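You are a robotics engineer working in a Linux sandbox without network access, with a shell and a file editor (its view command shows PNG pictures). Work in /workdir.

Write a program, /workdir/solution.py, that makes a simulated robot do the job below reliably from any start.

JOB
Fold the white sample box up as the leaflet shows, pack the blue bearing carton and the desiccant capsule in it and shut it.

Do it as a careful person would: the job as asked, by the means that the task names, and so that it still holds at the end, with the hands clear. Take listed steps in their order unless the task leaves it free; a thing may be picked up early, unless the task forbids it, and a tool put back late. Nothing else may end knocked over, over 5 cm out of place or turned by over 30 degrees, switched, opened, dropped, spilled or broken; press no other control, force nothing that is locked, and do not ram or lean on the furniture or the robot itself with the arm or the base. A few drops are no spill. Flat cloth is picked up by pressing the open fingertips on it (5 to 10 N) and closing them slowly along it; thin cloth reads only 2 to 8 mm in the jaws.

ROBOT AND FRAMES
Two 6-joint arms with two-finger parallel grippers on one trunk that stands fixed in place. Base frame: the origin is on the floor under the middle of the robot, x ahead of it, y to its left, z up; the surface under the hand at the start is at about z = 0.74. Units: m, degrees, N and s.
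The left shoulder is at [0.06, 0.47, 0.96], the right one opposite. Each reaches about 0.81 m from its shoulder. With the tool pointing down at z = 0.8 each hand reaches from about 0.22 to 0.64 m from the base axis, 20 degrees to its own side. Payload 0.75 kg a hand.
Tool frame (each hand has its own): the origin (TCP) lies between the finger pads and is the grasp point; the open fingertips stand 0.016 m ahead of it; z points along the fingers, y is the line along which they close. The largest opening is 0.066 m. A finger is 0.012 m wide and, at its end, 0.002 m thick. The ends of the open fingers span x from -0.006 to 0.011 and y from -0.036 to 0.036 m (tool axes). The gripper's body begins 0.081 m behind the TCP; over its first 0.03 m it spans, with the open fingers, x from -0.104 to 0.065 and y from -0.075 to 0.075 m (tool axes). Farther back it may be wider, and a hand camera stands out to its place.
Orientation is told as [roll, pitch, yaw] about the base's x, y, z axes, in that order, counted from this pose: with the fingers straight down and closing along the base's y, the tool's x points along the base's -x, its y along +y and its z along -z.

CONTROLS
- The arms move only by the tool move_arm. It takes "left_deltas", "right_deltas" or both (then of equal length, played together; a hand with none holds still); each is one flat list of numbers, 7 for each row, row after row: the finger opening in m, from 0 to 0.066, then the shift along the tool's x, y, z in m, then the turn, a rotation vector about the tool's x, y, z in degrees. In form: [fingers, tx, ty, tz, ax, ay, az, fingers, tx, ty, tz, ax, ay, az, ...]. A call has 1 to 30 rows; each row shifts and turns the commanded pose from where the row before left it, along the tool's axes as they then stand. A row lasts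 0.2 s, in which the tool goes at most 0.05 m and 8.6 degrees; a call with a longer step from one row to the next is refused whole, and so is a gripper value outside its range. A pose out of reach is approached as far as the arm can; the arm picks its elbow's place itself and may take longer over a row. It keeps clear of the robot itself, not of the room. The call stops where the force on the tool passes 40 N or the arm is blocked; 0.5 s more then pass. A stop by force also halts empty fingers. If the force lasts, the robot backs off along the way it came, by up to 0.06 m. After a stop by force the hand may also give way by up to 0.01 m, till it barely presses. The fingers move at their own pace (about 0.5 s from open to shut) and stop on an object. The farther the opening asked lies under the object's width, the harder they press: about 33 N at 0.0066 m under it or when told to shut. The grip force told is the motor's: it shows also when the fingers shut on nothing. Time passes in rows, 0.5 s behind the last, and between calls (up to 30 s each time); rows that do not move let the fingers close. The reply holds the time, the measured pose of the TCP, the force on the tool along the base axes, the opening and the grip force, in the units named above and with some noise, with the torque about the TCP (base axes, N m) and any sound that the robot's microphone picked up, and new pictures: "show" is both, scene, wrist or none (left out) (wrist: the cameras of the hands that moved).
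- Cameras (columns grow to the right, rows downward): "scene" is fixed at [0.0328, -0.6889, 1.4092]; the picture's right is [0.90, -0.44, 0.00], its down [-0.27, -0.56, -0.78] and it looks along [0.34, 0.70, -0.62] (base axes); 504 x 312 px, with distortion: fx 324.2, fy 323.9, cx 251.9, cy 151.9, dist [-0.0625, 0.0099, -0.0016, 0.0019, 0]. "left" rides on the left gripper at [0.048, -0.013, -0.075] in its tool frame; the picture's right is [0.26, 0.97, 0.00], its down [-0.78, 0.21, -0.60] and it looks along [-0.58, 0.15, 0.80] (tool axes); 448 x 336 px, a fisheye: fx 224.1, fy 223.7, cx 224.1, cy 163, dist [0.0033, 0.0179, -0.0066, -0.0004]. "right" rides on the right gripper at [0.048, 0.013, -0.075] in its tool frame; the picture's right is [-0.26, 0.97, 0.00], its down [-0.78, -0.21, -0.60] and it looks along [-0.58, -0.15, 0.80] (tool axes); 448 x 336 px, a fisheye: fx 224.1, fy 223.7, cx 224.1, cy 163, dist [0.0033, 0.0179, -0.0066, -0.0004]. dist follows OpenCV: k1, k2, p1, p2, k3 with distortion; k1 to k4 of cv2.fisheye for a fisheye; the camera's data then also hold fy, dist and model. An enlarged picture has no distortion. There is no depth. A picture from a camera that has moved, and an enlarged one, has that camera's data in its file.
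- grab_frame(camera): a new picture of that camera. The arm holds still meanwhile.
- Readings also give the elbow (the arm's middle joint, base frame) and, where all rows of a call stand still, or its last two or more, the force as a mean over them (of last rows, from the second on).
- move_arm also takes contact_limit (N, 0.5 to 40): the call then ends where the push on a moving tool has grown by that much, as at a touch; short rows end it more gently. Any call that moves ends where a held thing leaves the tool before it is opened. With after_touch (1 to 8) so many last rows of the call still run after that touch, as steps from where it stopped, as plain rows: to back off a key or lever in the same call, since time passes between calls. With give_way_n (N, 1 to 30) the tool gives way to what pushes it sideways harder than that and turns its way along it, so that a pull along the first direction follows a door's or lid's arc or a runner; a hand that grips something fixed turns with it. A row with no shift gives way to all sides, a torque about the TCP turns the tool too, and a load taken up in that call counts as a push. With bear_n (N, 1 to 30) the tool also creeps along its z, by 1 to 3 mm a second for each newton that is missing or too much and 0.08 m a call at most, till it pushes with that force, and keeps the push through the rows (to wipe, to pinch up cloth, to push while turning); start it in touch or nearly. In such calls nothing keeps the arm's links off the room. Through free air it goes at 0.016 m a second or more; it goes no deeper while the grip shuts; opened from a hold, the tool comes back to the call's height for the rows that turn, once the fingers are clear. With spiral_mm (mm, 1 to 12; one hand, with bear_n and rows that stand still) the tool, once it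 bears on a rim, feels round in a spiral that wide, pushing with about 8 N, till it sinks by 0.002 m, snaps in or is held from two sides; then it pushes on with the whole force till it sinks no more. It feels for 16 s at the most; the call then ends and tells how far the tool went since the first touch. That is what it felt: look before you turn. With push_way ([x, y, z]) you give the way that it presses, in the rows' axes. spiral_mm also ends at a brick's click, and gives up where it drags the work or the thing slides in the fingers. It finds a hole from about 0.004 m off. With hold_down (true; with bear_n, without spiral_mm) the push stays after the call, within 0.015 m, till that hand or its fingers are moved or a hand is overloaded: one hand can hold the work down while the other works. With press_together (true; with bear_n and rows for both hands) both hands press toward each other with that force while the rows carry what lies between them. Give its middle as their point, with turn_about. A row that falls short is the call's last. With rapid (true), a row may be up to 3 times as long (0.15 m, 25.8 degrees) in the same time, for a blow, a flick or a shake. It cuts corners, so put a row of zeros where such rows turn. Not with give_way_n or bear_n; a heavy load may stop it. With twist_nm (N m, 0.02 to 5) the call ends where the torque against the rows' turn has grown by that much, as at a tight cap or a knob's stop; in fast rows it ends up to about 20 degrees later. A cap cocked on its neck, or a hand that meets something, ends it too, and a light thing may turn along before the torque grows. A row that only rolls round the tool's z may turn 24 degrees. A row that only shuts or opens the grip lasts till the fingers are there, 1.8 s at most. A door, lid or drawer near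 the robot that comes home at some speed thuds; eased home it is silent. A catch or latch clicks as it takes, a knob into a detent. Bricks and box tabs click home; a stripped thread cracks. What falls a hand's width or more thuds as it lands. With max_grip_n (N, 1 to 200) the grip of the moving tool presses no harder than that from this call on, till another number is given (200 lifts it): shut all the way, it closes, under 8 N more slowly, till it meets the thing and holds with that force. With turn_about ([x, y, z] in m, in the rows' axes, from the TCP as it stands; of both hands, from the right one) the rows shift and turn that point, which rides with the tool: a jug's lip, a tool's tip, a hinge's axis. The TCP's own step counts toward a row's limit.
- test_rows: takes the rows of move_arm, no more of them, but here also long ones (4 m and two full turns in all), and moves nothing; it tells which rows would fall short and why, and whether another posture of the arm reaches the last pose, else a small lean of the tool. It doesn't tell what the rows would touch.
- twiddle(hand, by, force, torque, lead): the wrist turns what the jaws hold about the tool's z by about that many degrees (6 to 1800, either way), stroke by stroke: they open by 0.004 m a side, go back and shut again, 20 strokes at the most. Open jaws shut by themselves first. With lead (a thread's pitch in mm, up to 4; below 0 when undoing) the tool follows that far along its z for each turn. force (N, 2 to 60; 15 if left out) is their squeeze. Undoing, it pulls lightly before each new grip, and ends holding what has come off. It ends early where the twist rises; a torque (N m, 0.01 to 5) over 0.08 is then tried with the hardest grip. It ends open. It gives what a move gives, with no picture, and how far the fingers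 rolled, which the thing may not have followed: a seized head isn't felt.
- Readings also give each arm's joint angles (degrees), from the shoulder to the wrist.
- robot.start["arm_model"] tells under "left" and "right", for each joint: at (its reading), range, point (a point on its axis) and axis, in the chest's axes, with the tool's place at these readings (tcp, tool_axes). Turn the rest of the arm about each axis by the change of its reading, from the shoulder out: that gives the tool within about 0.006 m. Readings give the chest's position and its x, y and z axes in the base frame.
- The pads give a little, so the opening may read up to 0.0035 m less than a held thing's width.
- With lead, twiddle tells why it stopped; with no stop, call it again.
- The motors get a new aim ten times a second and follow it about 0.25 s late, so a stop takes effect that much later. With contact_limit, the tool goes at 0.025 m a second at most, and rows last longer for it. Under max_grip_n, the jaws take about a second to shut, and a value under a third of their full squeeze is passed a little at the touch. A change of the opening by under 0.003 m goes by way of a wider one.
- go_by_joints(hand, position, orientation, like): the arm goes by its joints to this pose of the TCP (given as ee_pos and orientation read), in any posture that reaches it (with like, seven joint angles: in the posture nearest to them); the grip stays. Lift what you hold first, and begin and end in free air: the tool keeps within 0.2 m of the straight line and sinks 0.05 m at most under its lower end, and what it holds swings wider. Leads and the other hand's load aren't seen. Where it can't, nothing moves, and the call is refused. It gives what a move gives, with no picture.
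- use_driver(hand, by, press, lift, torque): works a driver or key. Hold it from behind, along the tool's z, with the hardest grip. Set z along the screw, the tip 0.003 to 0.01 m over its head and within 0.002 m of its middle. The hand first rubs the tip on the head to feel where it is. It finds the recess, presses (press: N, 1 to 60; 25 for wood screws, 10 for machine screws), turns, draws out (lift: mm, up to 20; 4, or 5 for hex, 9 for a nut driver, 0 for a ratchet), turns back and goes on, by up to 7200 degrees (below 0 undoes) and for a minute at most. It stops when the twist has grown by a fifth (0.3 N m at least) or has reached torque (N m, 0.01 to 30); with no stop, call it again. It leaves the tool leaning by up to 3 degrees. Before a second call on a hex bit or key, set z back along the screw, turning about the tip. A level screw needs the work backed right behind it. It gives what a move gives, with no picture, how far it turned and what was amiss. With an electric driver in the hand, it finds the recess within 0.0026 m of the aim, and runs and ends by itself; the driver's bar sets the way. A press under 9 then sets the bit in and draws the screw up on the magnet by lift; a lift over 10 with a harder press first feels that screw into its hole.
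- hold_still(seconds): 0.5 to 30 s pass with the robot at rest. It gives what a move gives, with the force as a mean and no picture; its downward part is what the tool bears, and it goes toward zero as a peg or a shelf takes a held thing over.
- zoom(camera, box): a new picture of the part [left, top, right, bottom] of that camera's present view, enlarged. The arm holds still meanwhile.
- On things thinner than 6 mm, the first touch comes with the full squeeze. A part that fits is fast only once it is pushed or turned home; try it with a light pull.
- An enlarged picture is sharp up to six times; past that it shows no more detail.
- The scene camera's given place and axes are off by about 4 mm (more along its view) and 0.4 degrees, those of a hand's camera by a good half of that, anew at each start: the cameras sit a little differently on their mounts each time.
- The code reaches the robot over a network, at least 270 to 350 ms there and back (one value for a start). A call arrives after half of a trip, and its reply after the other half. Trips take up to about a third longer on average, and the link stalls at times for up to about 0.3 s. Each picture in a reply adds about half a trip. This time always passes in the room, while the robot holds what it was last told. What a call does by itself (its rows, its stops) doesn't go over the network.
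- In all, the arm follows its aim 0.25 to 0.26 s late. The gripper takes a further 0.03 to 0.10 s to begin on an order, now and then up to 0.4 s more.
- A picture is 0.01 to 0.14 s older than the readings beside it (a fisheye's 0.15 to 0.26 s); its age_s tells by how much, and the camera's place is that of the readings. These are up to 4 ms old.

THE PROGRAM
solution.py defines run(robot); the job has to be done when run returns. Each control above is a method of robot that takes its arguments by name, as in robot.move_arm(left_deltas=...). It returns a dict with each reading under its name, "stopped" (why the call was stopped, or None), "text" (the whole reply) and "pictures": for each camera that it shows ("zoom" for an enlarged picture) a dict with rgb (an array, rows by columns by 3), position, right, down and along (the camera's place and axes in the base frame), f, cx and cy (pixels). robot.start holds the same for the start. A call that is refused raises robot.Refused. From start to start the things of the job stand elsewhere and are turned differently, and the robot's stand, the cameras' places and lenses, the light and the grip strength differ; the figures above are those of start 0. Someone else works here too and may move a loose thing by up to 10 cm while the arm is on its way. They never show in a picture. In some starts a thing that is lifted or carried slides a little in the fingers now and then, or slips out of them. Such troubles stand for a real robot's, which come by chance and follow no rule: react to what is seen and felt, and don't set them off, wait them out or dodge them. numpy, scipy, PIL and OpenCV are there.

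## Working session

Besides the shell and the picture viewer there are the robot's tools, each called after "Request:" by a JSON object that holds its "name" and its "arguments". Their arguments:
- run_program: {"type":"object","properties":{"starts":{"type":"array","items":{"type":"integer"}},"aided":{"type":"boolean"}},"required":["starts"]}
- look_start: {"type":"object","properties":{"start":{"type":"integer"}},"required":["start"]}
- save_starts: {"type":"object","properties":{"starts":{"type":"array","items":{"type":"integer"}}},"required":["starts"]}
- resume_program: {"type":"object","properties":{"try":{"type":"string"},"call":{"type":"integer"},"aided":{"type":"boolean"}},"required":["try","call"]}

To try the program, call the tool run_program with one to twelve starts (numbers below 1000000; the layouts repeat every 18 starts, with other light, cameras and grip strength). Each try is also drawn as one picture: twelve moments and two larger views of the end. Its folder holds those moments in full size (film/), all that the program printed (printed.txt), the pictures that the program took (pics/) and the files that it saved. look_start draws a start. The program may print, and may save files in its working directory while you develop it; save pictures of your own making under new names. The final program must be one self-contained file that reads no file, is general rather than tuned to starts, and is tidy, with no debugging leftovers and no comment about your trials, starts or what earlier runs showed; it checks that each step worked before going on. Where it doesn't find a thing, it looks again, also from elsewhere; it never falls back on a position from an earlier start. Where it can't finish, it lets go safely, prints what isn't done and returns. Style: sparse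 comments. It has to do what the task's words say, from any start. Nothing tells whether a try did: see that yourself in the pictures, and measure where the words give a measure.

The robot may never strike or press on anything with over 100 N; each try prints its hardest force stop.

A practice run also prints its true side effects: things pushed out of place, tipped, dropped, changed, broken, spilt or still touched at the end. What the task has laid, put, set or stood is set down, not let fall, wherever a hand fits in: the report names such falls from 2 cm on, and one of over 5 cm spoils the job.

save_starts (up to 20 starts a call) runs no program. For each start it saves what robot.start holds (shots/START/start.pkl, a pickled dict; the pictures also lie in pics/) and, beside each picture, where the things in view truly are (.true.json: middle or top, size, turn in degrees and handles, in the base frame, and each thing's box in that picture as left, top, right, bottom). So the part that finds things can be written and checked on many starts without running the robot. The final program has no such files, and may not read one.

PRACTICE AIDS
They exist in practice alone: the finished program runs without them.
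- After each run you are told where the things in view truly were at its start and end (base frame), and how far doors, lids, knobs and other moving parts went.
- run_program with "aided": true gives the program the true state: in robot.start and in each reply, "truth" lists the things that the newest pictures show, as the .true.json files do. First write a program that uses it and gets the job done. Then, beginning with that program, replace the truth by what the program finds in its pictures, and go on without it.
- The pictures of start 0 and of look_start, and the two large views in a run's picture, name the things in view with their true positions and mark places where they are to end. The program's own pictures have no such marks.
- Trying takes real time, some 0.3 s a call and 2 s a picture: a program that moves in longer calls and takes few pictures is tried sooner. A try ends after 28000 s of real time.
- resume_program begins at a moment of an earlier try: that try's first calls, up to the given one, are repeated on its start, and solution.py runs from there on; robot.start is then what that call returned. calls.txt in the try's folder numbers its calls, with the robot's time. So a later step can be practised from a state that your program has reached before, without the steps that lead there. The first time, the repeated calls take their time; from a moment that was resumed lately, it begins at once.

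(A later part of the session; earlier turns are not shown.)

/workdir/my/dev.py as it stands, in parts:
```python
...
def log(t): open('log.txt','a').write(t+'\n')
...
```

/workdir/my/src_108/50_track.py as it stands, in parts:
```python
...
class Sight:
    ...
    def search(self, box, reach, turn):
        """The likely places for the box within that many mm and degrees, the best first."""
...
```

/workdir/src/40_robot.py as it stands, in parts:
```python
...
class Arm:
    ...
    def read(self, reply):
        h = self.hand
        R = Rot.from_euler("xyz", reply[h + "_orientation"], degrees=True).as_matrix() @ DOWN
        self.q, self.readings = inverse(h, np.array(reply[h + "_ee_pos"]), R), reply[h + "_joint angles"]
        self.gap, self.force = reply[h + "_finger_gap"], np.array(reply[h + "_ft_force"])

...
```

```bash
cd /workdir; cat src/70_plan.py
```

```text
# ---------------------------------------------------------------- the job, step by step

WORK_Y = -0.073
PLACES = {"carton": -38, "capsule": 17}
GRIP_LEANS, GRIP_HEIGHT = (28, 34, 40), 8
SURVEY = [(-20, 50, 160, 0, 0, 20), (-50, 100, 130, 50, -10, 10), (-20, 30, 130, -30, 15, 25),
          (10, 20, 110, 60, -25, 25), (-20, 100, 140, 20, 22, -5)]
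SEARCH = [(0.3, 0.17, -10), (0.3, 0.02, -20), (0.3, 0.3, 0), (0.22, 0.17, 0), (0.37, 0.1, -20), (0.3, -0.04, -10)]


class Unfinished(Exception):
    pass


class Job(Folder):
    def __init__(self, robot):
        super().__init__(robot)
        self.scene = View(robot.start["pictures"]["scene"])
        self.items, self.table_views = {}, []

    # ------------------------------------------------------------ seeing

    def scene_view(self):
        corners = np.array([self.box.at(x, y, z) for x in (-150, 150) for y in (-340, 200) for z in (0, 110)])
        pixels = self.scene.project(corners)
        return self.rig.view("scene", np.clip(np.r_[pixels.min(0), pixels.max(0)], 0, np.tile(self.scene.size - 1, 2)))

    def viewpoint(self, hand, k=0):
        s = OWN_SIDE[hand]
        raised = hand == "right" and self.box.angles["back"] + self.box.angles["lid"] > 15
        x, y, z, lean = ((0, 0, 0, -20), (70, -30, 30, -24), (0, 40, 20, -15), (20, 0, 90, -15))[k]
        place = vec(265 + x, s * (115 + y + 85 * raised), 160 + z + 90 * raised) * MM + (0, WORK_Y, TABLE)
        return Pose(place, aim(0, lean, -2 - 20 * s), OPEN)

    def look(self, *hinges):
        """Finds the box anew, and the angles of these creases; in doubt from more places, at last with both hands."""
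        views = []
        for k in range(4):
            if k == 2:
                views = []
                for hand in HANDS:
                    self.release(hand)
            free = [hand for hand, arm in self.rig.arms.items() if not arm.goal.force.any()]
            for hand in free:
                arm, pose = self.rig.arms[hand], self.viewpoint(hand, k)
                if arm.reaches(pose) and np.linalg.norm(pose.p - arm.goal.p) > 0.02:
                    self.go(hand, pose, height=(pose.p[2] - TABLE) / MM)
            views += [self.scene_view() if k < 3 else self.rig.view("scene")] + [self.rig.view(hand) for hand in free]
            box, sure = track(self.box, views, hinges, *((110, 28) if k < 2 else (280, 60)))
            if sure or (box and k >= 2):
                self.box = box
                return
        raise Unfinished("find the box")

    def check_unmoved(self):
        box, _ = track(self.box, [self.scene_view()] + [self.rig.view(hand) for hand in HANDS], ())
        if box and np.hypot(box.x - self.box.x, box.y - self.box.y) > 0.02:
            self.box = box
            raise Trouble("the blank has been moved")

    def survey(self):
        """Learns from the flat blank where the cameras and the fingers truly are; anew if the blank is moved meanwhile."""
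        calibration = self.rig.calibration
        before = calibration.x
        for _ in range(3):
            calibration.x, calibration.sightings, calibration.tips = before, [], []
            for hand in HANDS:
                self.stand_by(hand)
            self.find_blank()
            began = self.sight(self.scene_view(), 2)
            counts = [self.fly_over(hand) for hand in ("right", "left")]
            if min(counts) >= 3 and (not began or self.sight(self.scene_view(), 2)):
                tones, self.rig.span = read_table([view for view, *_ in calibration.sightings], self.box)
                self.rig.tones.update(tones)
                return
        raise Unfinished("measure the blank")

    def find_blank(self):
        self.box = find_blank(self.rig.view("scene"))
        for hand, y in (("right", -0.15), ("left", 0.05), ("right", -0.3), ("left", 0.2)):
            if self.box is None:
                self.go(hand, Pose((0.28, y, TABLE + 0.24), aim(0, -15), OPEN), height=200)
                self.box = find_blank(self.rig.view(hand))
                self.stand_by(hand)
        if self.box is None:
            raise Unfinished("find the blank")

    def sight(self, view, doubt):
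        info = locate_camera(view, self.box, doubt)
        return info is not None and self.rig.calibration.add(view, self.box, info)

    def fly_over(self, hand):
        """Sights the blank from several poses of a hand; gives the number of good sightings."""
        s, good = OWN_SIDE[hand], 0
        middle = vec((self.box.x + 0.35) / 2, self.box.y / 2, TABLE)
        poses = [Pose(middle + vec(x, s * y, z) * MM, aim(-s * yaw, lean_x, -s * lean_y), OPEN)
                 for x, y, z, yaw, lean_x, lean_y in SURVEY]
        for pose in filter(self.rig.arms[hand].reaches, poses + [self.viewpoint(hand)]):
            self.move(hand, pose, free=True, rest=1)
            good += self.sight(self.rig.view(hand), 2 if good else 8)
        self.stand_by(hand)
        return good

    # ------------------------------------------------------------ trying till it holds

    def let_go(self, hand):
        """Takes the push off a hand and draws it back along its fingers."""
        arm = self.rig.arms[hand]
        here = arm.pose
        here.gap = min(OPEN, here.gap + 0.015) if here.gap > 0.001 else 0
        if here.p[2] < TABLE + 0.25:
            back = here.shifted(-here.R[:, 2] * 0.045 + EZ * 0.005)
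            self.move(hand, [here, back, back.shifted(EZ * 0.03)], step=12)

    def release(self, hand):
        here = self.rig.arms[hand].goal
        if here.force.any():
            here = here.but(force=np.zeros(3))
            self.move(hand, [here, here.shifted(EZ * 0.02)], step=8)

    def back_off(self):
        for _ in range(3):
            try:
                for hand in HANDS:
                    self.let_go(hand)
                return
            except Trouble:
                pass

    def achieve(self, what, done, act, check, tries=4, enough=None):
        """Acts and checks, again and again till the step is done."""
        for _ in range(tries):
            if done():
                return
            try:
                act()
            except Trouble as trouble:
                print(f"trying to {what}: {trouble}")
                self.back_off()
            check()
        if not (enough or done)():
            raise Unfinished(what)

    def bend(self, what, hinges, least, act, enough=None, tries=4, also=()):
        def reached(angle):
            return lambda: sum(self.box.angles[h] for h in hinges) >= angle

        self.achieve(what, reached(least), act, lambda: self.look(*hinges, *also), tries, reached(enough or least))

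    def flat_place(self):
        """The x at which the flat blank lies near the robot, but with its near side on the table."""
        return np.clip(self.rig.span[0] + 0.12, 0.343, 0.372)

    def bring(self, x, within=6):
        """Gets the box to where the hands have room for the next step."""
        def near(times):
            return lambda: (abs(self.box.x - x) < within * times * MM and abs(self.box.y - WORK_Y) < 16 * times * MM
                            and abs(self.box.yaw / DEG) < 4.5 * times)

        def slide():
            for hand in HANDS:
                self.release(hand)
            if self.box.rolled:
                self.pull(x, WORK_Y, 0)
            else:
                self.drag(x, WORK_Y, 0, self.check_unmoved if not near(4)() else lambda: None)

        self.achieve("slide the box into place", near(1), slide, self.look, 5, near(2))

    # ------------------------------------------------------------ the carton and the capsule

    def grip(self, lean, x, y, z, yaw, gap):
        return Pose((x, y, TABLE + z * MM), rz(yaw * DEG) @ aim(90, 0, -lean), gap * MM)

    def grips(self, name, lean):
        """The turns of the jaws that suit the thing, with the pose and the degrees left to the joints for each."""
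        x, y, yaw = self.items[name]
        square = wrap(yaw / DEG, 90) + vec(-90, 0, 90)
        for turn in np.arange(-90, 61, 10.0) if name == "capsule" else np.r_[square, square - 12, square + 12]:
            pose = self.grip(lean, x, y, GRIP_HEIGHT, turn, 66)
            q = self.rig.left.joints(pose)
            q[5] = wrap(q[5] + np.pi / 2) - np.pi / 2
            yield turn, pose, np.minimum(q - JOINT_RANGE[:, 0], JOINT_RANGE[:, 1] - q).min() / DEG

    def grip_lean(self, name):
        return next((lean for lean in GRIP_LEANS if any(spare > 2 for *_, spare in self.grips(name, lean))), GRIP_LEANS[-1])

    def grip_yaw(self, name, lean):
        """The turn of the jaws that best suits the arm's reach and keeps them off the other thing."""
        def cost(turn, pose, spare):
            room = min([np.linalg.norm(pose.p[:2] + s * 0.04 * pose.R[:2, 1] - other[:2]) / MM
                        for n, other in self.items.items() if n != name for s in (1, -1)] + [55])
            clear = headroom("left", pose.p - pose.R @ TIP, pose.R, OPEN) / MM
            askew = abs(wrap(turn - self.items[name][2] / DEG, 90)) * (name == "carton")
            return abs(turn + 5) + 20 * (max(0, 8 - spare) + askew) + 1000 * (spare < 1) + 5 * (55 - room) + 10 * max(0, 20 - clear)

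        return min(self.grips(name, lean), key=lambda grip: cost(*grip))[0]

    def pick(self, name, lean):
        """Homes in on the thing from above, looking again till it stays put; gives the turn of the jaws."""
        for _ in range(5):
            aimed, turn = self.items[name], self.grip_yaw(name, lean)
            self.go("left", self.grip(lean, *aimed[:2], 62, turn, 66), height=100)
            seen = locate_item(name, self.rig.view("left"), aimed)
            if seen is None:
                raise Trouble(f"the {name} is not where it was")
            self.items[name] = seen
            if np.linalg.norm((seen - aimed)[:2]) < 0.006 and abs(self.grip_yaw(name, lean) - turn) < 12:
                break
        else:
            raise Trouble(f"the {name} does not stay put")
        turn, gap = self.grip_yaw(name, lean), min(66, ITEM_WIDTH[name] + 20)
        self.move("left", [self.grip(lean, *seen[:2], z, turn, gap) for z in (40, GRIP_HEIGHT)], step=8, rest=1)
        self.move("left", self.grip(lean, *seen[:2], GRIP_HEIGHT, turn, 0), rest=2)
        self.check_hold(name)
        return turn

    def check_hold(self, name):
        if abs(self.rig.left.gap / MM - ITEM_WIDTH[name] + 1) > 5:
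            raise Trouble(f"the {name} is not square in the fingers")

    def carry(self, name, lean, route, floor, yaw):
        """Takes a thing along a route of (x, y, height in mm) and sets it down at the end of it, or else where it stood."""
        turn = self.pick(name, lean)
        (x, y, _), start = route[-1], self.items[name][:2]
        route = [(min(start[0], route[0][0]), max(start[1], route[0][1]), 27)] + route + [(x, y, floor + 12)]
        path = [self.grip(lean, *start, GRIP_HEIGHT + 27, turn, 0)]
        path += [self.grip(lean, *p, GRIP_HEIGHT + h, yaw, 0) for *p, h in route]
        try:
            self.move("left", path, step=15, turn=5, carrying=True)
        except Trouble:
            self.check_hold(name)
            here = self.rig.left.pose.p
            self.move("left", path[int(np.argmin([np.linalg.norm(pose.p - here) for pose in path]))::-1], step=15, turn=5)
            self.set_down(name, lean, *start, 0, turn)
            raise
        self.check_hold(name)
        self.set_down(name, lean, x, y, floor, yaw)

    def set_down(self, name, lean, x, y, floor, yaw):
        z, gap = GRIP_HEIGHT + floor, ITEM_WIDTH[name] + 11
        self.move("left", self.grip(lean, x, y, z - 1, yaw, 0), step=4, rest=2, carrying=True)
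        self.move("left", [self.grip(lean, x, y, height, yaw, gap) for height in (z, z, z, 70)], step=10)
        self.items[name] = vec(x, y, yaw * DEG)

    def find_items(self):
        """Looks the table over for both things, from more places if need be."""
        missing, self.table_views = set(PLACES), []
        for x, y, lean in SEARCH:
            self.go("left", Pose((x, y, TABLE + 0.21), aim(0, -12, lean), OPEN), height=180)
            self.table_views.insert(0, self.rig.view("left"))
            if len(self.table_views) == len(SEARCH):
                self.table_views.append(self.rig.view("scene"))
            for name in PLACES:
                seen = spot_item(name, self.table_views, self.items.get(name))
                if seen is not None:
                    self.items[name] = seen
                    missing.discard(name)
            if not missing:
                return
        # A thing that was felt to its place in the box and shows nowhere else is hidden by the walls or by glare.
        for name in missing:
            if not (name in self.items and self.box.rolled and self.packed(name)):
                raise Unfinished(f"find the {name}")

    def in_the_way(self, p):
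        return p[1] < 0.165 or (abs(p[0] - 0.345) < 0.072 and p[1] < 0.3)

    def park(self, name):
        others = [p[:2] for n, p in self.items.items() if n != name]
        spots = [vec(x, y) for y in np.arange(0.19, 0.36, 0.02) for x in np.arange(0.25, 0.54, 0.01)]
        spots = [p for p in spots if not any(self.in_the_way(p + d) for d in ((0.012, -0.012), (-0.012, -0.012)))
                 and all(np.linalg.norm(p - other) > 0.085 for other in others)]
        spots.sort(key=lambda p: np.linalg.norm((p - (0.43, 0.19)) * (1, 2)))
        views = self.table_views + [self.rig.view("scene")]
        spot = next((p for p in spots if bare_table(p, views, self.items[name])), None)
        if spot is None:
            raise Unfinished(f"find room for the {name}")
        self.carry(name, self.grip_lean(name), [(*spot, 27)], 0, 0)

    def clear_table(self):
        self.stand_by("right")
        self.find_items()
        for name in sorted(PLACES, key=lambda n: -self.items[n][1]):
            self.achieve(f"move the {name} aside", lambda: not self.in_the_way(self.items[name]),
                         lambda: self.park(name), self.find_items, 6)

    def packed(self, name):
        x, y, _ = self.box.local(vec(*self.items[name][:2], TABLE))
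        reach = ITEM_WIDTH[name] / 2
        return abs(x) + reach < 62 and -78 < y - reach and y + reach < 52

    def pack(self):
        def put(name):
            if self.grip_lean(name) > GRIP_LEANS[0]:
                return self.park(name)
            route = [(*self.box.at(0, y, 0)[:2], h) for y, h in ((150, 27), (128, 62), (min(PLACES[name] + 40, 20), 62), (PLACES[name], 45))]
            inside = np.all(np.abs(self.box.local(vec(*self.items[name][:2], TABLE))) < 76)
            self.carry(name, GRIP_LEANS[0], route[-1:] if inside else route, 2.8, self.box.yaw / DEG)

        def check():
            self.look()
            self.find_items()

        self.find_items()
        for name in PLACES:
            self.achieve(f"pack the {name}", lambda: self.packed(name), lambda: put(name), check, 6)

    # ------------------------------------------------------------ the leaflet's steps

    def sides_up(self):
        for side in ("near", "far"):
            self.bend(f"crease the {side} side", [side], 6.5,
                      lambda: (self.bring(self.flat_place(), 8), self.crease_side(side)), tries=10)
        for side, x in (("far", 0.338), ("near", 0.372)):
            self.bend(f"raise the {side} side", [side], 82, lambda: (self.bring(x), self.raise_side(side)), 76,
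                      also=[side + " front ear", side + " back ear"])

    def hold_floor(self, hand):
        """The left hand presses with its fingers apart, since work on the lid tends to turn the box."""
        spot, R, gap = ((0, -45, 3), aim(0, 0, 30), 0) if hand == "right" else ((0, 20, 3), aim(90, 0, -20), 66)
        if not self.rig.arms[hand].goal.force.any():
            self.hold(hand, self.at(spot, R, gap, force=(0, 0, -HOLD)))

    def ears_in(self, end):
        hand, holder = HANDS if end == "front" else HANDS[::-1]
        self.release(hand)
        for side in SIDES:
            self.bend(f"fold the {side} {end} ear", [f"{side} {end} ear"], 78,
                      lambda: (self.hold_floor(holder), self.fold_ear(hand, side, end)), 70, also=[side] * (end == "front"))

    def front_up(self):
        for side in ("near", "far"):
            self.bend(f"straighten the {side} side", [side], 83,
                      lambda: (self.hold_floor("right"), self.straighten_side("left", side, 35)), 76, 2)
        pushes = cycle((7, 9, 11))
        self.bend("lift the front edge", ["front", "top", "inner"], 14,
                  lambda: (self.hold_floor("right"), self.prise("front", next(pushes), 60)), tries=12)
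        self.bend("raise the front wall", ["front"], 33,
                  lambda: (self.hold_floor("right"), self.raise_front()), also=["top", "inner"])

    def front_rolled(self):
        def bent():
            return self.box.angles["top"] + self.box.angles["inner"]

        def roll():
            self.hold_floor("right")
            if not self.box.rolled:
                self.roll_front()
            else:
                self.go("left", self.at((0, 68, 66), aim(0), 34), height=70)
            self.pinch_front()
            self.seat_tabs()

        def check():
            self.look("front", "top", "inner")
            if self.box.rolled:
                self.box.angles.update(LOCKED)
            else:
                self.rig.clicks = 0

        least = max(42, bent() + 12)
        self.achieve("crease the top of the front wall", lambda: bent() > least,
                     lambda: (self.hold_floor("right"), self.crease_top()), check, 3, lambda: bent() > 35)
        self.achieve("roll the front wall till its tabs click", lambda: self.box.rolled and self.rig.clicks >= 2, roll, check)

    def back_up(self):
        self.release("right")
        ways = cycle(((4.5, 38), (5, 38), (4.5, 58), (6, 58)))
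        self.bend("lift the lid's edge", ["back", "lid"], 5,
                  lambda: (self.hold_floor("left"), self.prise("back", *next(ways))), 3, tries=12)
        self.bend("raise the back wall", ["back", "lid"], 30, lambda: (self.hold_floor("left"), self.raise_back()))

    def lid_folded(self):
        lid = ["back", "lid"]
        for side in SIDES:
            wing = [side + " wing"]
            self.bend(f"fold the {side} wing", wing, 50,
                      lambda: (self.bring(0.353), self.hold_floor("left"), self.fold_wing(side)), also=lid)
            self.bend(f"fold the {side} wing in", wing, 87,
                      lambda: (self.bring(0.353), self.hold_floor("left"), self.flatten_wing(side)), 81, also=lid)
        self.bend("fold the flap", ["flap"], 42, lambda: (self.hold_floor("left"), self.fold_flap()), also=lid)

    def shut(self):
        def within(gap):
            """The lid springs up again unless its flap is inside."""
            return self.box.angles["back"] > 78 and self.box.angles["back"] + self.box.angles["lid"] > 180 - gap

        def close():
            if not within(13):
                self.lower_lid()
                self.tuck_flap()
            self.press_lid()

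        self.achieve("shut the lid", lambda: within(3), close, lambda: self.look("back", "lid", "flap"), enough=lambda: within(5))

    # ------------------------------------------------------------ the whole

    def steps(self):
        return [
            ("measure the blank", self.survey),
            ("make room on the table", self.clear_table),
            ("slide the blank between the hands", lambda: (self.look(), self.bring(self.flat_place(), 15), self.survey())),
            ("raise the sides", self.sides_up),
            ("fold the front ears in", lambda: (self.bring(0.345), self.ears_in("front"))),
            ("raise the front wall", self.front_up),
            ("roll the front wall", self.front_rolled),
            ("fold the back ears in", lambda: (self.bring(0.353), self.ears_in("back"))),
            ("raise the back wall", self.back_up),
            ("fold the lid's wings and flap", self.lid_folded),
            ("pack the carton and the capsule", lambda: (self.release("left"), self.pack())),
            ("shut the box", self.shut),
        ]

    def persist(self, what, step):
        """Takes a step up again from a new look if a move between its tries goes wrong."""
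        for again in range(3):
            try:
                if again and self.box:
                    self.look()
                return step()
            except (Trouble, self.rig.robot.Refused) as trouble:
                print(f"trying to {what}: {trouble}")
                self.rig.anchor()
                self.back_off()
        raise Unfinished(what)

    def withdraw(self):
        for hand in HANDS:
            try:
                self.release(hand)
                self.stand_by(hand)
            except (Trouble, self.rig.robot.Refused):
                self.back_off()


def run(robot):
    job = Job(robot)
    steps = job.steps()
    try:
        while steps:
            job.persist(*steps[0])
            steps.pop(0)
        print("The box is folded, packed and shut.")
    except Unfinished as failure:
        print(f"Could not {failure}. Not done: {'; '.join(what for what, _ in steps)}.")
    job.withdraw()
```

```bash
cd /workdir; cat src/40_robot.py; cat my/lg.sh; ls runs | tail -15
```

```text
# ---------------------------------------------------------------- moving the arms

PLAY = vec(0.08, 0.7, 0.45, 0.15, 0.25, 0.22) * DEG
SAG = vec(0, 1.1, 0.4, 0.25, 0.2, -0.05) * DEG
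STIFFNESS = vec(45, 230, 200, 12, 37, 10)


class Pose:
    """Where the point between the fingertips is to be, the tool's axes, the opening and the push (N)."""

    def __init__(self, p, R, gap, force=(0, 0, 0)):
        self.p, self.R, self.gap, self.force = np.array(p, float), R, gap, np.array(force, float)

    def but(self, **changes):
        return Pose(**(vars(self) | changes))

    def shifted(self, d):
        return self.but(p=self.p + d)

    def toward(self, other, t):
        return Pose(self.p + (other.p - self.p) * t, rotation(rotvec(other.R @ self.R.T) * t) @ self.R,
                    other.gap, self.force + (other.force - self.force) * t)


class Arm:
    """Turns true poses into rows, allowing for the readings' offsets and the joints' play and softness."""

    def __init__(self, hand, calibration, reply):
        self.hand, self.calibration = hand, calibration
        self.read(reply)
        self.sag, self.margin = SAG.copy(), 9 * MM

    def read(self, reply):
        h = self.hand
        R = Rot.from_euler("xyz", reply[h + "_orientation"], degrees=True).as_matrix() @ DOWN
        self.q, self.readings = inverse(h, np.array(reply[h + "_ee_pos"]), R), reply[h + "_joint angles"]
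        self.gap, self.force = reply[h + "_finger_gap"], np.array(reply[h + "_ft_force"])

    def resync(self, commanded):
        self.commanded = commanded
        self.lag = np.zeros(6)
        self.wanted = self.q
        self.goal = self.pose

    @property
    def pose(self):
        p, R = forward(self.hand, self.q + self.calibration.offsets(self.hand))[:2]
        return Pose(p + R @ TIP, R, self.gap)

    def joints(self, pose):
        return inverse(self.hand, pose.p - pose.R @ TIP, pose.R) - self.calibration.offsets(self.hand)

    def reaches(self, pose):
        return in_range(self.joints(pose))

    def order(self, pose):
        """The joint angles to ask for, so that the soft joints come to the pose and push with its force."""
        q = self.joints(pose)
        _, _, axes, points = forward(self.hand, q)
        return q - self.sag + np.cross(axes, pose.p - points) @ pose.force / STIFFNESS

    def off_stops(self, pose):
        """Turns the hand a little about its fingertips where a joint of the wrist would be at its end."""
        for _ in range(4):
            q = self.order(pose)
            excess = (q - np.clip(q, JOINT_RANGE[:, 0] + DEG, JOINT_RANGE[:, 1] - DEG)) * (0, 0, 0, 1, 1, 1)
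            if not excess.any():
                break
            eased = q - np.clip(1.5 * excess, -3 * DEG, 3 * DEG)
            pose = pose.but(R=forward(self.hand, eased)[1] @ forward(self.hand, q)[1].T @ pose.R)
        return pose

    def off_plate(self, pose):
        """Leans the hand away from the robot's plate where, by its own readings, the robot would find it too near."""
        for _ in range(16):
            if headroom(self.hand, *forward(self.hand, self.order(pose))[:2], pose.gap) > self.margin:
                break
            pose = pose.but(R=ry(0.5 * DEG) @ pose.R)
        return pose

    def row(self, pose):
        q = self.joints(pose)
        self.lag = np.clip(self.lag + 3 * (q - self.wanted), -PLAY, PLAY)
        p, R = forward(self.hand, self.order(pose) + self.lag)[:2]
        p0, R0 = self.commanded
        shift, turn = R0.T @ (p - p0), rotvec(R0.T @ R)
        scale = min(1.0, 0.048 / (np.linalg.norm(shift) + 1e-9), 8.4 * DEG / (np.linalg.norm(turn) + 1e-9))
        shift, turn = shift * scale, turn * scale
        self.commanded, self.wanted, self.goal = (p0 + R0 @ shift, R0 @ rotation(turn)), q, pose
        return [float(v) for v in (np.clip(pose.gap, 0, OPEN), *shift, *turn / DEG)]

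    def learn(self):
        """After a move through free air: takes up a share of what the joints fell short by."""
        self.sag += 0.4 * np.clip(self.q - self.wanted, -0.6 * DEG, 0.6 * DEG)


class Rig:
    def __init__(self, robot):
        self.robot = robot
        self.calibration = Calibration()
        self.arms = {h: Arm(h, self.calibration, robot.start) for h in HANDS}
        self.left, self.right = self.arms["left"], self.arms["right"]
        self.clicks, self.span, self.tones = 0, WORK_SPAN, {}
        self.anchor()

    def anchor(self):
        """Commands the poses that the arms stand in; at the start and after a stop it is not known what they aim at."""
        for h, arm in self.arms.items():
            p, R = forward(h, arm.q - arm.sag)[:2]
            try:
                self.take(self.robot.go_by_joints(hand=h, position=p.tolist(), like=list(arm.readings),
                                                  orientation=Rot.from_matrix(R @ DOWN).as_euler("xyz", degrees=True).tolist()))
            except self.robot.Refused:
                p, R = forward(h, arm.q)[:2]
            arm.resync((p, R))

    def take(self, reply):
        self.clicks += str(reply.get("heard")).count("click")
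        for arm in self.arms.values():
            arm.read(reply)
        return reply

    def move(self, step=30.0, turn=7.0, rest=0, free=False, carrying=False, **paths):
        """Takes each named hand through its poses, by at most step mm and turn degrees a row."""
        paths = {h: path if isinstance(path, list) else [path] for h, path in paths.items()}
        plan, last = [], {h: self.arms[h].goal for h in paths}
        for k in range(max(map(len, paths.values()))):
            legs = {h: (last[h], path[min(k, len(path) - 1)]) for h, path in paths.items()}
            n = int(np.ceil(max(max(np.linalg.norm(b.p - a.p) / MM / step, np.linalg.norm(b.force - a.force) / 4,
                                    np.linalg.norm(rotvec(b.R @ a.R.T)) / DEG / turn, 0.5)
                                for a, b in legs.values()) - 1e-6))
            plan += [{h: a.toward(b, (i + 1) / n) for h, (a, b) in legs.items()} for i in range(n)]
            last = plan[-1]
        plan = [{h: self.arms[h].off_plate(self.arms[h].off_stops(pose)) for h, pose in poses.items()}
                for poses in plan + [last] * rest]
        for poses in plan:
            for h, pose in poses.items():
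                if not self.arms[h].reaches(pose):
                    raise Trouble(f"the {h} hand cannot reach {pose.p.round(3)}")
        while plan:
            plan = plan[self.play(plan[:30], carrying):]
        if free:
            for h in paths:
                self.arms[h].learn()

    def play(self, plan, carrying):
        """One call to the robot; gives the number of rows that were done."""
        goals = {h: arm.goal for h, arm in self.arms.items()}
        call = {h + "_deltas": sum((self.arms[h].row(poses[h]) for poses in plan), []) for h in plan[0]}
        reply = self.take(self.robot.move_arm(**call))
        stopped = reply["stopped"]
        if stopped:
            self.anchor()
            if carrying or "left the tool" not in stopped:
                raise Trouble(stopped)
            # Card that eases off the fingers counts as a lost hold, and the stop takes the push off both hands.
            row = re.search(r"row (\d+)", stopped)
            done = int(np.clip(int(row[1]), 1, len(plan))) if row else len(plan)
            self.move(step=5, **(goals | plan[done - 1]))
            return done
        for h in plan[0]:
            if f"{h} hand out of reach" in reply["text"]:
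                self.arms[h].margin += 4 * MM * ("robot's body" in reply["text"])
                self.anchor()
                raise Trouble(f"the {h} hand fell short")
        return len(plan)

    def view(self, camera, window=None):
        """A new picture, or an enlarged part of it, with its camera where the calibration puts it."""
        if window is None:
            view = View(self.robot.grab_frame(camera=camera)["pictures"][camera])
        else:
            view = View(self.robot.zoom(camera=camera, box=[int(v) for v in window])["pictures"]["zoom"])
        if camera in HANDS:
            view.hand, view.q = camera, self.arms[camera].q
        view.arms = [part for h, arm in self.arms.items()
                     for part in arm_parts(h, arm.q + self.calibration.offsets(h), arm.gap)]
        view.clear = unhidden(self.calibration.place(view))
        view.span, view.tone = self.span, self.tones.get(view.hand)
        return view

# my/lg.sh RUNDIR FROM TO : compact log
sed -n "/$2/,/$3/p" runs/$1/log.txt | sed -E 's/ F=[0-9?]+ T=[0-9?]+ I=[0-9?]+//; s/ (far|near|fFE|nFE)=(8[6-9]|9[0-2])\??//g; s/ z0.74[01]//; s/ tilt0//; s/box 0//; s/\|[0-9]+s\]/]/; s/^[a-z_]*>//' | cut -c1-${4:-230}
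108_start2044
108_start2048
108_start2049
108_start2050
109_start2050
110_start2049
110_start2052
110_start2057
110_start2059
110_start2060
110_start2061
110_start2063
110_start2066
110_start2068
110_start2069
```

```bash
cd /workdir; grep -n "force stop\|other arm\|trying to" runs/110_start2069/printed.txt | head; grep -n -B12 -A6 "other arm" runs/110_start2069/log.txt | cut -c1-330 | head -60
```

```text
1:trying to crease the far side: stopped in row 14 (left hand): the force on the tool passed its limit at 40 N (the readings are from after the stop) (hand on the other arm); the commanded pose is now the measured one
114-look>go [113|239s] box 0.343 -0.065 z0.742 -0.6 tilt0 near=7 |l*[-77 114 160] e[2 1 0] g66 F[ 9 -12 -1] |r [101 -6 40] e[ 0 -0 -4] g66 F[ 4 4 -6] 
115-look>go [114|244s] box 0.343 -0.065 z0.742 -0.6 tilt0 near=7 nW=1 |l [-77 115 160] e[1 2 0] g66 F[ 7 -9 -2] |r*[ -79 -116 162] e[0 1 2] g66 F[ 9 7 -1] 
116-^err -1 0 0  q0.55 UNSURE
117-look>go [118|251s] box 0.343 -0.065 z0.742 -0.6 tilt0 near=7 nW=1 |l*[ -9 84 189] e[-0 1 -1] g66 F[-11 12 -2] |r [ -79 -116 162] e[-0 1 2] g66 F[ 6 5 -1] 
118-look>go [119|253s] box 0.343 -0.065 z0.742 -0.6 tilt0 near=7 nW=1? |l [ -9 84 190] e[ 0 1 -0] g66 F[-10 10 -2] |r*[ -9 -88 189] e[-0 -2 -1] g66 F[-10 -6 -2] 
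119-^err -1 0 0  q0.54
120-^after crease the near side
121-crease_side>go [123|264s] box 0.343 -0.065 z0.742 -0.6 tilt0 near=7 nW=1? |l [ -9 79 190] e[ 1 0 -0] g66 F[-5 5 0] |r*[97 -5 16] e[-1 0 -2] g66 F[ 1 -0 3] 
122-hold>go [124|266s] box 0.343 -0.065 z0.742 -0.6 tilt0 near=7 nW=1? |l*[-23 23 19] e[-1 -2 1] g0 F[-5 7 5] |r [97 -5 14] e[-2 -0 -4] g66 F[3 2 4] 
123-crease_side>hold [125|269s] box 0.343 -0.065 z0.741 -0.6 tilt0 near=7 nW=1? |l*[-24 24  2] e[-2 -1 -1] g0 F[-1 4 22] |r [96 -5 14] e[-2 -0 -5] g66 F[2 2 3] 
124-sides_up>crease_side [126|271s] box 0.343 -0.065 z0.741 -0.6 tilt0 near=7 nW=1? |l [-24 24  2] e[-2 -1 -1] g0 F[-1 2 23] |r*[93 -5 3] e[ 1 -0 -1] g66 F[21 15 -2] 
125-sides_up>crease_side [127|272s] box 0.341 -0.066 z0.741 -1.7 tilt0 near=7 nW=1? |l*[-22 23  2] e[-0 -2 -1] g0 F[-9 1 22] |r*[92 -7 5] e[-1 -2 1] g66 F[29 7 -3] 
126:sides_up>crease_side [128|276s] box 0.339 -0.067 z0.741 -2.9 tilt0 far=10 near=7 nW=1? |l [-23 22  2] e[-1 -3 -1] g0 F[-3 4 4] |r*[39 16 28] e[-41 21 -5] g66 F[ 6 6 -0] stopped in row 14 (left hand): the force on the tool passed its limit at 40 N (the readings are from after the stop) (hand on the other arm); the commanded p
127-back_off>let_go [130|280s] box 0.339 -0.067 z0.741 -2.9 tilt0 far=10 near=7 nW=1? |l*[-22 46 80] e[ 2 -4 8] g0 F[ 2 -5 -7] |r [41 15 28] e[ 1 -0 0] g66 F[-3 -4 1] 
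128-back_off>let_go [131|283s] box 0.339 -0.067 z0.741 -2.9 tilt0 far=10 near=7 nW=1? |l [-22 46 81] e[ 2 -4 9] g0 F[ 3 -5 -7] |r*[ 49 13 103] e[-0 -2 -5] g66 F[ 1 1 -7] 
129-look>go [132|286s] box 0.339 -0.067 z0.741 -2.9 tilt0 far=10 near=7 nW=1? |l*[-77 105 170] e[ 3 -3 10] g66 F[-4 4 -3] |r [ 49 13 104] e[ 0 -1 -4] g66 F[ 1 1 -5] 
130-look>go [133|291s] box 0.339 -0.067 z0.741 -2.9 tilt0 far=10? near=7 nW=1 |l [-77 105 171] e[ 3 -3 11] g66 F[-3 3 -2] |r*[ -74 -122 162] e[2 0 2] g66 F[10 7 -0] 
131-^err 0 -0 0  q0.54
132-^after crease the far side
```

```bash
cd /workdir; for r in 110_start2068 110_start2059 108_start2038; do echo == $r; grep -n -B5 -A3 -i "stop" runs/$r/log.txt | cut -c1-300 | head -24; done
```

```text
== 110_start2068
52-^err -1 1 0  q0.59
53-drag>go [50|101s] box 0.397 -0.188 z0.741 -16.3 tilt0  |l*[ -4 142 12] e[-4 2 -6] g0 F[-10  9  5] |r [-123 -40 158] e[-1 -1 -2] g66 F[-1 -1 3] 
54-drag>go [51|104s] box 0.397 -0.188 z0.741 -16.3 tilt0  |l [ -4 141 12] e[-4 1 -6] g0 F[-9 8 4] |r*[ -1 -106  17] e[-1 -1 -1] g0 F[3 2 4] 
55-^err 2 -0 -0  q0.58
56-slide>drag [55|109s] box 0.398 -0.188 z0.741 -16.3 tilt0  |l*[ 1 136  7] e[ 1 -4 4] g0 F[-10  8 15] |r*[ -3 -107  3] e[-3 -2 0] g0 F[-8 -5 22] 
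57:slide>drag [56|110s] box 0.397 -0.185 z0.742 -14.5 tilt0  |l*[ -5 139 11] e[115 -89  8] g0 F[-11  8  5] |r*[ -1 -102  5] e[ 49 -95  2] g0 F[3 2 2] stopped in row 3 (right hand): the force on the tool passed its limit at 40 N (the readings are from after the stop); the commanded pose is now the me
58-back_off>let_go [59|115s] box 0.397 -0.185 z0.742 -14.5 tilt0  |l*[-23 152 81] e[-0 -1 -4] g0 F[ 1 0 -7] |r [ -1 -101  6] e[0 0 0] g0 F[-3 -2 0] 
59-back_off>let_go [60|118s] box 0.397 -0.185 z0.742 -14.5 tilt0  |l [-22 152 83] e[ 0 -1 -2] g0 F[ 0 -1 -8] |r*[  4 -111  85] e[2 1 1] g0 F[ 0 1 -9] 
60-look>go [61|123s] box 0.397 -0.185 z0.742 -14.5 tilt0  |l*[-187 180 161] e[ 0 -2 1] g66 F[ 6 -5 -5] |r [  5 -111  87] e[3 1 3] g0 F[ 1 1 -7] 
== 110_start2059
54-look>go [48|94s] box 0.332 -0.121 z0.741 -11.0 tilt0  |l [-99 153 160] e[ 2 -0 0] g64 F[-8 7 0] |r*[-53 -73 157] e[ 2 -1 -3] g66 F[-6 -7 2] 
55-^err -1 0 0  q0.48
56-drag>go [52|102s] box 0.332 -0.121 z0.741 -11.0 tilt0  |l*[ 1 140 20] e[ 1 -0 2] g0 F[ 2 -2 5] |r [-52 -72 158] e[ 3 1 -2] g66 F[-3 -4 1] 
57-drag>go [53|104s] box 0.332 -0.121 z0.741 -11.0 tilt0  |l [ 1 140 19] e[1 0 1] g0 F[ 2 -1 4] |r*[ -0 -104  17] e[-0 1 -1] g0 F[2 2 5] 
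58-slide>drag [54|106s] box 0.332 -0.121 z0.741 -11.0 tilt0  |l*[ -0 140  4] e[-0 -0 1] g0 F[ 0 2 17] |r*[  1 -105  3] e[ 1 -0 -0] g0 F[ 4 2 15] 
59:slide>drag [55|108s] box 0.334 -0.110 z0.742 -8.0 tilt0  |l*[-10 153  6] e[ 18 -39  3] g0 F[-8 8 3] |r*[ 6 -91  5] e[-14 -44  2] g0 F[3 4 1] stopped in row 6 (right hand): the force on the tool passed its limit at 40 N (the readings are from after the stop); the commanded pose is now the measured
60-back_off>let_go [58|112s] box 0.334 -0.110 z0.742 -8.0 tilt0  |l*[-22 164 79] e[-2 1 -5] g0 F[-1 -0 -8] |r [ 7 -92  5] e[0 0 0] g0 F[-2 -2 -4] 
61-back_off>let_go [59|115s] box 0.334 -0.110 z0.742 -8.0 tilt0  |l [-22 164 80] e[-2 0 -4] g0 F[ 1 -1 -7] |r*[ 11 -104  85] e[ 2 -1 2] g0 F[-1 0 -9] 
62-look>go [60|120s] box 0.334 -0.110 z0.742 -8.0 tilt0  |l*[-100 152 158] e[ 0 -0 -2] g66 F[ 1 -1 2] |r [ 12 -103  86] e[2 0 3] g0 F[ 0 0 -7] 
--
267-hold_floor>hold [273|661s] box 0.354 -0.071 z0.741 0.0 tilt0 F=38 T=55 I=8 far=83 fFE=83 fBE=-26 near=87 nFE=91 nBE=-37 nW=1? |l [-89 119 159] e[ 2 1 -1] g66 F[ 6 -7 -3] |r*[ 0 -46  3] e[ 0 -1 -0] g0 F[-3 1 18] 
268-roll_front>go [274|664s] box 0.354 -0.071 z0.741 0.0 tilt0 F=38 T=55 I=8 far=83 fFE=83 fBE=-26 near=87 nFE=91 nBE=-37 nW=1? |l*[ 0 151 80] e[0 1 1] g66 F[ 3 -1 4] |r [ 1 -46  3] e[ 1 -1 -0] g0 F[-3 -0 19] 
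269-roll>roll_front [275|668s] box 0.354 -0.071 z0.741 0.0 tilt0 F=91 T=54 I=8 far=82 fFE=98 fBE=-26 near=87 nFE=93 nBE=-37 nW=1? |l*[ 1 67 62] e[ 1 1 -2] g66 F[-11 16  7] |r [ 1 -46  3] e[ 1 -1 -0] g0 F[-2 -1 19] 
270-roll>roll_front [276|671s] box 0.356 -0.073 z0.741 -1.1 tilt0 F=85 T=92 I=18 far=90 fFE=89 fBE=-26 near=90 nFE=90 nBE=-37 nW=1? |l*[ 1 79 38] e[ 1 5 -5] g29 F[-5 8 13] |r [ 2 -47  3] e[ 2 -2 -0] g0 F[-1 -0 20] 
271-roll>roll_front [277|675s] box 0.356 -0.073 z0.741 -1.1 tilt0 F=91 T=98 I=50 far=90 fFE=92 fBE=-26 near=90 nFE=92 nBE=-37 nW=1? |l*[-2 66 14] e[-2 -2 -0] g32 F[-9 16 6] |r [ 2 -47  3] e[ 2 -2 -0] g0 F[-2 1 20] 
272:roll>pinch_front [278|677s] box 0.356 -0.072 z0.741 -0.6 tilt0 F=90 T=98 I=57 far=90 fFE=91 fBE=-26 near=90 nFE=91 nBE=-37 nW=1? |l*[-3 68 2] e[ -3 -11 -4] g30 F[ 2 -5 0] |r [ 1 -46  4] e[ 1 -1 1] g0 F[-3 -2 4] stopped in row 4 (left hand): the held thing left the tool; the commanded pose is now
273-roll>pinch_front [281|681s] box 0.356 -0.072 z0.741 -0.6 tilt0 F=89 T=97 I=57 far=90 fFE=90 fBE=-26 near=90 nFE=90 nBE=-37 nW=1? |l*[-3 68 3] e[-3 -1 -2] g30 F[-8 13 -2] |r*[ 2 -47  3] e[ 2 -2 0] g0 F[ 3 5 19] 
274-roll>pinch_front [282|683s] box 0.356 -0.073 z0.741 -1.1 tilt0 F=90 T=71 I=109 far=90 fFE=90 fBE=-26 near=90 nFE=90 nBE=-37 nW=1? |l*[-3 78 4] e[-3 -1 -2] g8 F[ 9 -16 -6] |r [ 2 -47  3] e[ 2 -2 -0] g0 F[ 3 4 20] 
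275-roll>pinch_front [283|687s] box 0.356 -0.073 z0.741 -0.6 tilt0 F=90 T=76 I=104 far=90 fFE=90 fBE=-26 near=90 nFE=90 nBE=-37 nW=1? |l*[-2 78 15] e[-2 -1 -2] g9 F[-0 3 2] |r [ 2 -47  3] e[ 2 -2 -0] g0 F[ 2 4 21] 
== 108_start2038
82-^err -1 1 0  q0.56
83-drag>go [64|138s] box 0.359 -0.254 z0.741 -28.1 tilt0  |l*[ -0 139 15] e[-0 -1 -3] g0 F[-15  9  6] |r [-109  18 158] e[ 2 2 -2] g66 F[-2 -3 1] 
84-drag>go [65|141s] box 0.359 -0.254 z0.741 -28.1 tilt0  |l [ 0 139 16] e[ 0 -1 -2] g0 F[-13  9  4] |r*[ -1 -105  19] e[-1 -0 1] g0 F[1 1 4] 
85-^err 0 -0 0  q0.55
86-slide>drag [69|146s] box 0.359 -0.255 z0.741 -28.1 tilt0  |l*[ 1 139  6] e[ 1 -1 3] g0 F[-1 0 15] |r*[ -1 -106  2] e[-1 -1 -1] g0 F[-4 -4 16] 
87:slide>drag [70|149s] box 0.359 -0.220 z0.742 -21.2 tilt0  |l*[-37 170  9] e[ 112 -100  6] g0 F[-12  7  6] |r*[ -2 -74  4] e[ 41 -124  1] g0 F[1 1 2] stopped in row 9 (right hand): the force on the tool passed its limit at 40 N (the readings are from after the stop); the commanded pose is now the 
88-back_off>let_go [73|154s] box 0.359 -0.220 z0.742 -21.2 tilt0  |l*[-59 183 77] e[-1 0 -5] g0 F[ 3 -0 -7] |r [ -2 -73  4] e[0 1 0] g0 F[-1 -1 1] 
89-back_off>let_go [74|156s] box 0.359 -0.220 z0.742 -21.2 tilt0  |l [-59 183 78] e[-1 0 -3] g0 F[ 3 -2 -7] |r*[ 3 -83 83] e[1 0 0] g0 F[-0 1 -8] 
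90-look>go [75|161s] box 0.359 -0.220 z0.742 -21.2 tilt0  |l*[-217 221 158] e[-0 0 -2] g66 F[12 -7 -4] |r [ 4 -83 84] e[2 1 1] g0 F[ 1 1 -8] 
--
278-^err -1 1 0  q0.44
279-^after crease the top of the front wall
280-roll_front>go [275|676s] box 0.354 -0.070 z0.741 0.0 tilt0 F=26 T=56 I=7 far=83 fFE=83 fBE=-24 near=87 nFE=88 nBE=-38 nW=1? |l*[ 3 151 74] e[ 3 -1 2] g66 F[ 1 -1 4] |r [ 1 -46  3] e[ 4 -0 -0] g0 F[-1 -2 22] 
281-roll>roll_front [276|679s] box 0.354 -0.070 z0.741 0.0 tilt0 F=89 T=55 I=7 far=82 fFE=95 fBE=-24 near=87 nFE=90 nBE=-38 nW=1? |l*[ 1 67 63] e[ 1 1 -2] g66 F[-7 12 5] |r [ 1 -46  3] e[ 4 -0 -0] g0 F[-2 -2 24] 
282-roll>roll_front [277|683s] box 0.354 -0.070 z0.741 0.0 tilt0 F=83 T=92 I=17 far=90 fFE=89 fBE=-24 near=90 nFE=89 nBE=-38 nW=1? |l*[ 1 77 38] e[ 1 3 -4] g29 F[-3 8 13] |r [ 1 -46  3] e[ 5 -1 -0] g0 F[-2 -1 23] 
283:roll>roll_front [278|687s] box 0.354 -0.070 z0.741 0.0 tilt0 F=91 T=98 I=51 far=90 fFE=92 fBE=-24 near=90 nFE=92 nBE=-38 nW=1? |l*[-2 67 12] e[-2 -0 -3] g32 F[ 9 -13  0] |r [ 1 -46  3] e[ 5 -1 -0] g0 F[-2 -3 4] stopped in row 17 (left hand): the held thing left the tool; the commanded pose is no
284:roll>roll_front [281|692s] box 0.354 -0.073 z0.741 0.0 tilt0 F=90 T=98 I=51 far=90 fFE=90 fBE=-24 near=90 nFE=90 nBE=-38 nW=1? |l*[-3 65 12] e[-3 -3 -2] g31 F[ 7 -12  1] |r*[ 0 -47  3] e[ 4 -1 -0] g0 F[-2 -2 2] stopped in row 4 (left hand): the held thing left the tool; the commanded pose is now
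285:roll>roll_front [284|696s] box 0.353 -0.074 z0.741 0.5 tilt0 F=90 T=97 I=52 far=90 fFE=90 fBE=-24 near=90 nFE=90 nBE=-38 nW=1? |l*[-4 64 12] e[-4 -4 -2] g31 F[ 4 -7 0] |r*[ -0 -47  3] e[ 3 -1 -0] g0 F[-1 -2 2] stopped in row 4 (left hand): the held thing left the tool; the commanded pose is now 
286:roll>roll_front [287|700s] box 0.353 -0.075 z0.741 0.6 tilt0 F=90 T=97 I=52 far=90 fFE=90 fBE=-24 near=90 nFE=90 nBE=-38 nW=1? |l*[-5 63 14] e[-5 -5 -1] g31 F[ 7 -11  1] |r*[ -1 -47  3] e[ 3 -2 -0] g0 F[-3 -1 3] stopped in row 4 (left hand): the held thing left the tool; the commanded pose is no
287:roll>roll_front [290|704s] box 0.352 -0.077 z0.741 0.6 tilt0 F=89 T=97 I=51 far=90 fFE=90 fBE=-24 near=90 nFE=90 nBE=-38 nW=1? |l*[-6 61 14] e[-6 -7 -0] g32 F[ 6 -11  1] |r*[ -1 -47  3] e[ 3 -1 0] g0 F[-2 -2 3] stopped in row 4 (left hand): the held thing left the tool; the commanded pose is now
288-roll>roll_front [293|708s] box 0.352 -0.077 z0.741 0.6 tilt0 F=89 T=97 I=56 far=90 fFE=90 fBE=-24 near=90 nFE=90 nBE=-38 nW=1? |l*[-7 64 13] e[-7 -4 -2] g31 F[ 7 -13 -2] |r*[ -1 -47  2] e[ 3 -1 -1] g0 F[ 4 5 13] 
289-roll>pinch_front [294|711s] box 0.351 -0.077 z0.741 0.6 tilt0 F=90 T=70 I=110 far=90 fFE=90 fBE=-24 near=90 nFE=90 nBE=-38 nW=1? |l*[-7 71 3] e[-7 -7 -3] g9 F[ 10 -21 -1] |r [ -1 -47  2] e[ 2 -1 -1] g0 F[ 4 5 16] 
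290-roll>pinch_front [295|716s] box 0.350 -0.077 z0.741 1.1 tilt0 F=90 T=76 I=105 far=89 fFE=90 fBE=-24 near=90 nFE=90 nBE=-38 nW=1? |l*[-4 72 15] e[-4 -6 -2] g9 F[ 3 -8 1] |r [ -2 -46  3] e[ 2 -1 -0] g0 F[ 4 5 14] 
--
```

```bash
cd /workdir; cat > my/t40.py <<'E'
import re,glob
for f in sorted(glob.glob('runs/1*/log.txt'))+sorted(glob.glob('runs/09[3-9]*/log.txt')):
    L=open(f).read().split('\n'); out=[]
    for i,l in enumerate(L):
        if 'crease_side [' in l and 'r*[' in l:
            m=re.search(r'\|r\*\[\s*(-?\d+)\s+(-?\d+)\s+(-?\d+)\] e\[\s*(-?\d+)\s+(-?\d+)\s+(-?\d+)\]',l)
            if m and abs(int(m[4]))>12:
                lm=re.search(r'\|l.\[\s*(-?\d+)',l)
                out.append(('far' if int(lm[1])>-60 else 'near',)+tuple(map(int,m.groups())))
    n=sum('after crease the far' in l for l in L)
    print(f[5:-8],n,out)
E
python3 my/t40.py; cat runs/110_start2069/*.txt | grep -i "hardest\|side effect" | head; ls runs/110_start2069
```

```text
100_start508 1 []
100_start513 1 []
100_start537 1 []
100_start556 1 []
100_start557 1 []
101_start556 0 []
102_start556 0 []
103_start556 0 []
104_start556 0 []
105_start513 0 []
106_start2021 2 [('far', 58, 15, 10, -34, 20, 7), ('far', 32, 10, 17, -49, 15, -15)]
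106_start2023 1 []
106_start2024 1 []
106_start2025 1 [('near', 47, 0, 102, -16, 5, -3)]
106_start2028 1 []
106_start2029 1 []
107_start2016 1 []
107_start2023 1 []
107_start2027 1 []
107_start2028 1 []
107_start2032 1 []
107_start2033 1 [('far', 39, 16, 31, -41, 21, -1)]
108_start2034 1 []
108_start2035 1 []
108_start2036 1 []
108_start2037 3 [('near', 44, 0, 99, -19, 5, -6), ('far', 60, 13, 10, -33, 19, 6), ('far', 36, 10, 16, -44, 15, -17), ('far', 35, 11, 22, -45, 17, -11), ('far', 61, -2, 30, -20, 3, -3)]
108_start2038 1 []
108_start2040 1 []
108_start2044 1 []
108_start2048 1 []
108_start2049 0 []
108_start2050 1 []
109_start2050 0 []
110_start2049 1 []
110_start2052 1 []
110_start2057 1 []
110_start2059 1 [('near', 43, 2, 100, -20, 7, -5)]
110_start2060 1 []
110_start2061 1 []
110_start2063 1 []
110_start2066 1 []
110_start2068 1 []
110_start2069 1 [('far', 39, 16, 28, -41, 21, -5)]
093_start3 1 []
093_start6 1 [('far', 37, 13, 25, -43, 18, -7)]
094_start0 1 []
094_start1 1 [('far', 35, 15, 24, -45, 20, -9)]
094_start2 0 [('near', 31, 9, 90, -32, 14, -16), ('near', 77, 2, 5, -15, 7, 2), ('near', 30, 10, 91, -33, 15, -14), ('near', 72, 6, 5, -21, 11, 2), ('near', 32, 9, 92, -31, 14, -13), ('near', 28, 11, 92, -35, 16, -14)]
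095_start10 0 []
095_start14 1 []
095_start2 1 []
099_start10 1 []
099_start533 1 []
099_start534 1 []
stops so far: 1, the hardest at 40 N
stops so far: 1, the hardest at 40 N
stops so far: 1, the hardest at 40 N
stops so far: 1, the hardest at 40 N
stops so far: 1, the hardest at 40 N
stops so far: 1, the hardest at 40 N
stops so far: 1, the hardest at 40 N
stops so far: 1, the hardest at 40 N
stops so far: 1, the hardest at 40 N
stops so far: 1, the hardest at 40 N
calls.txt
ck_back ears.pkl
ck_back.pkl
ck_clear.pkl
ck_front ears.pkl
ck_front.pkl
ck_lid.pkl
ck_packed.pkl
ck_place.pkl
ck_rolled.pkl
ck_shut.pkl
ck_sides.pkl
ck_survey.pkl
film
film.png
log.txt
look_000.pkl
look_001.pkl
look_002.pkl
look_003.pkl
look_004.pkl
look_005.pkl
look_006.pkl
look_007.pkl
look_008.pkl
look_009.pkl
look_010.pkl
look_011.pkl
look_012.pkl
look_013.pkl
look_014.pkl
look_015.pkl
look_016.pkl
look_017.pkl
look_018.pkl
look_019.pkl
look_020.pkl
look_021.pkl
look_022.pkl
look_023.pkl
look_024.pkl
look_025.pkl
look_026.pkl
look_027.pkl
look_028.pkl
look_029.pkl
look_030.pkl
look_031.pkl
look_032.pkl
look_033.pkl
look_034.pkl
look_035.pkl
look_036.pkl
look_037.pkl
look_038.pkl
look_039.pkl
look_040.pkl
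look_041.pkl
look_042.pkl
look_043.pkl
look_044.pkl
look_045.pkl
look_046.pkl
look_047.pkl
look_048.pkl
look_049.pkl
look_050.pkl
look_051.pkl
look_052.pkl
look_053.pkl
look_054.pkl
look_055.pkl
look_056.pkl
look_057.pkl
look_058.pkl
look_059.pkl
look_060.pkl
look_061.pkl
look_062.pkl
look_063.pkl
look_064.pkl
look_065.pkl
look_066.pkl
look_067.pkl
look_068.pkl
look_069.pkl
look_070.pkl
look_071.pkl
pics
printed.txt
solution.py
text.txt
wrench.pkl
```

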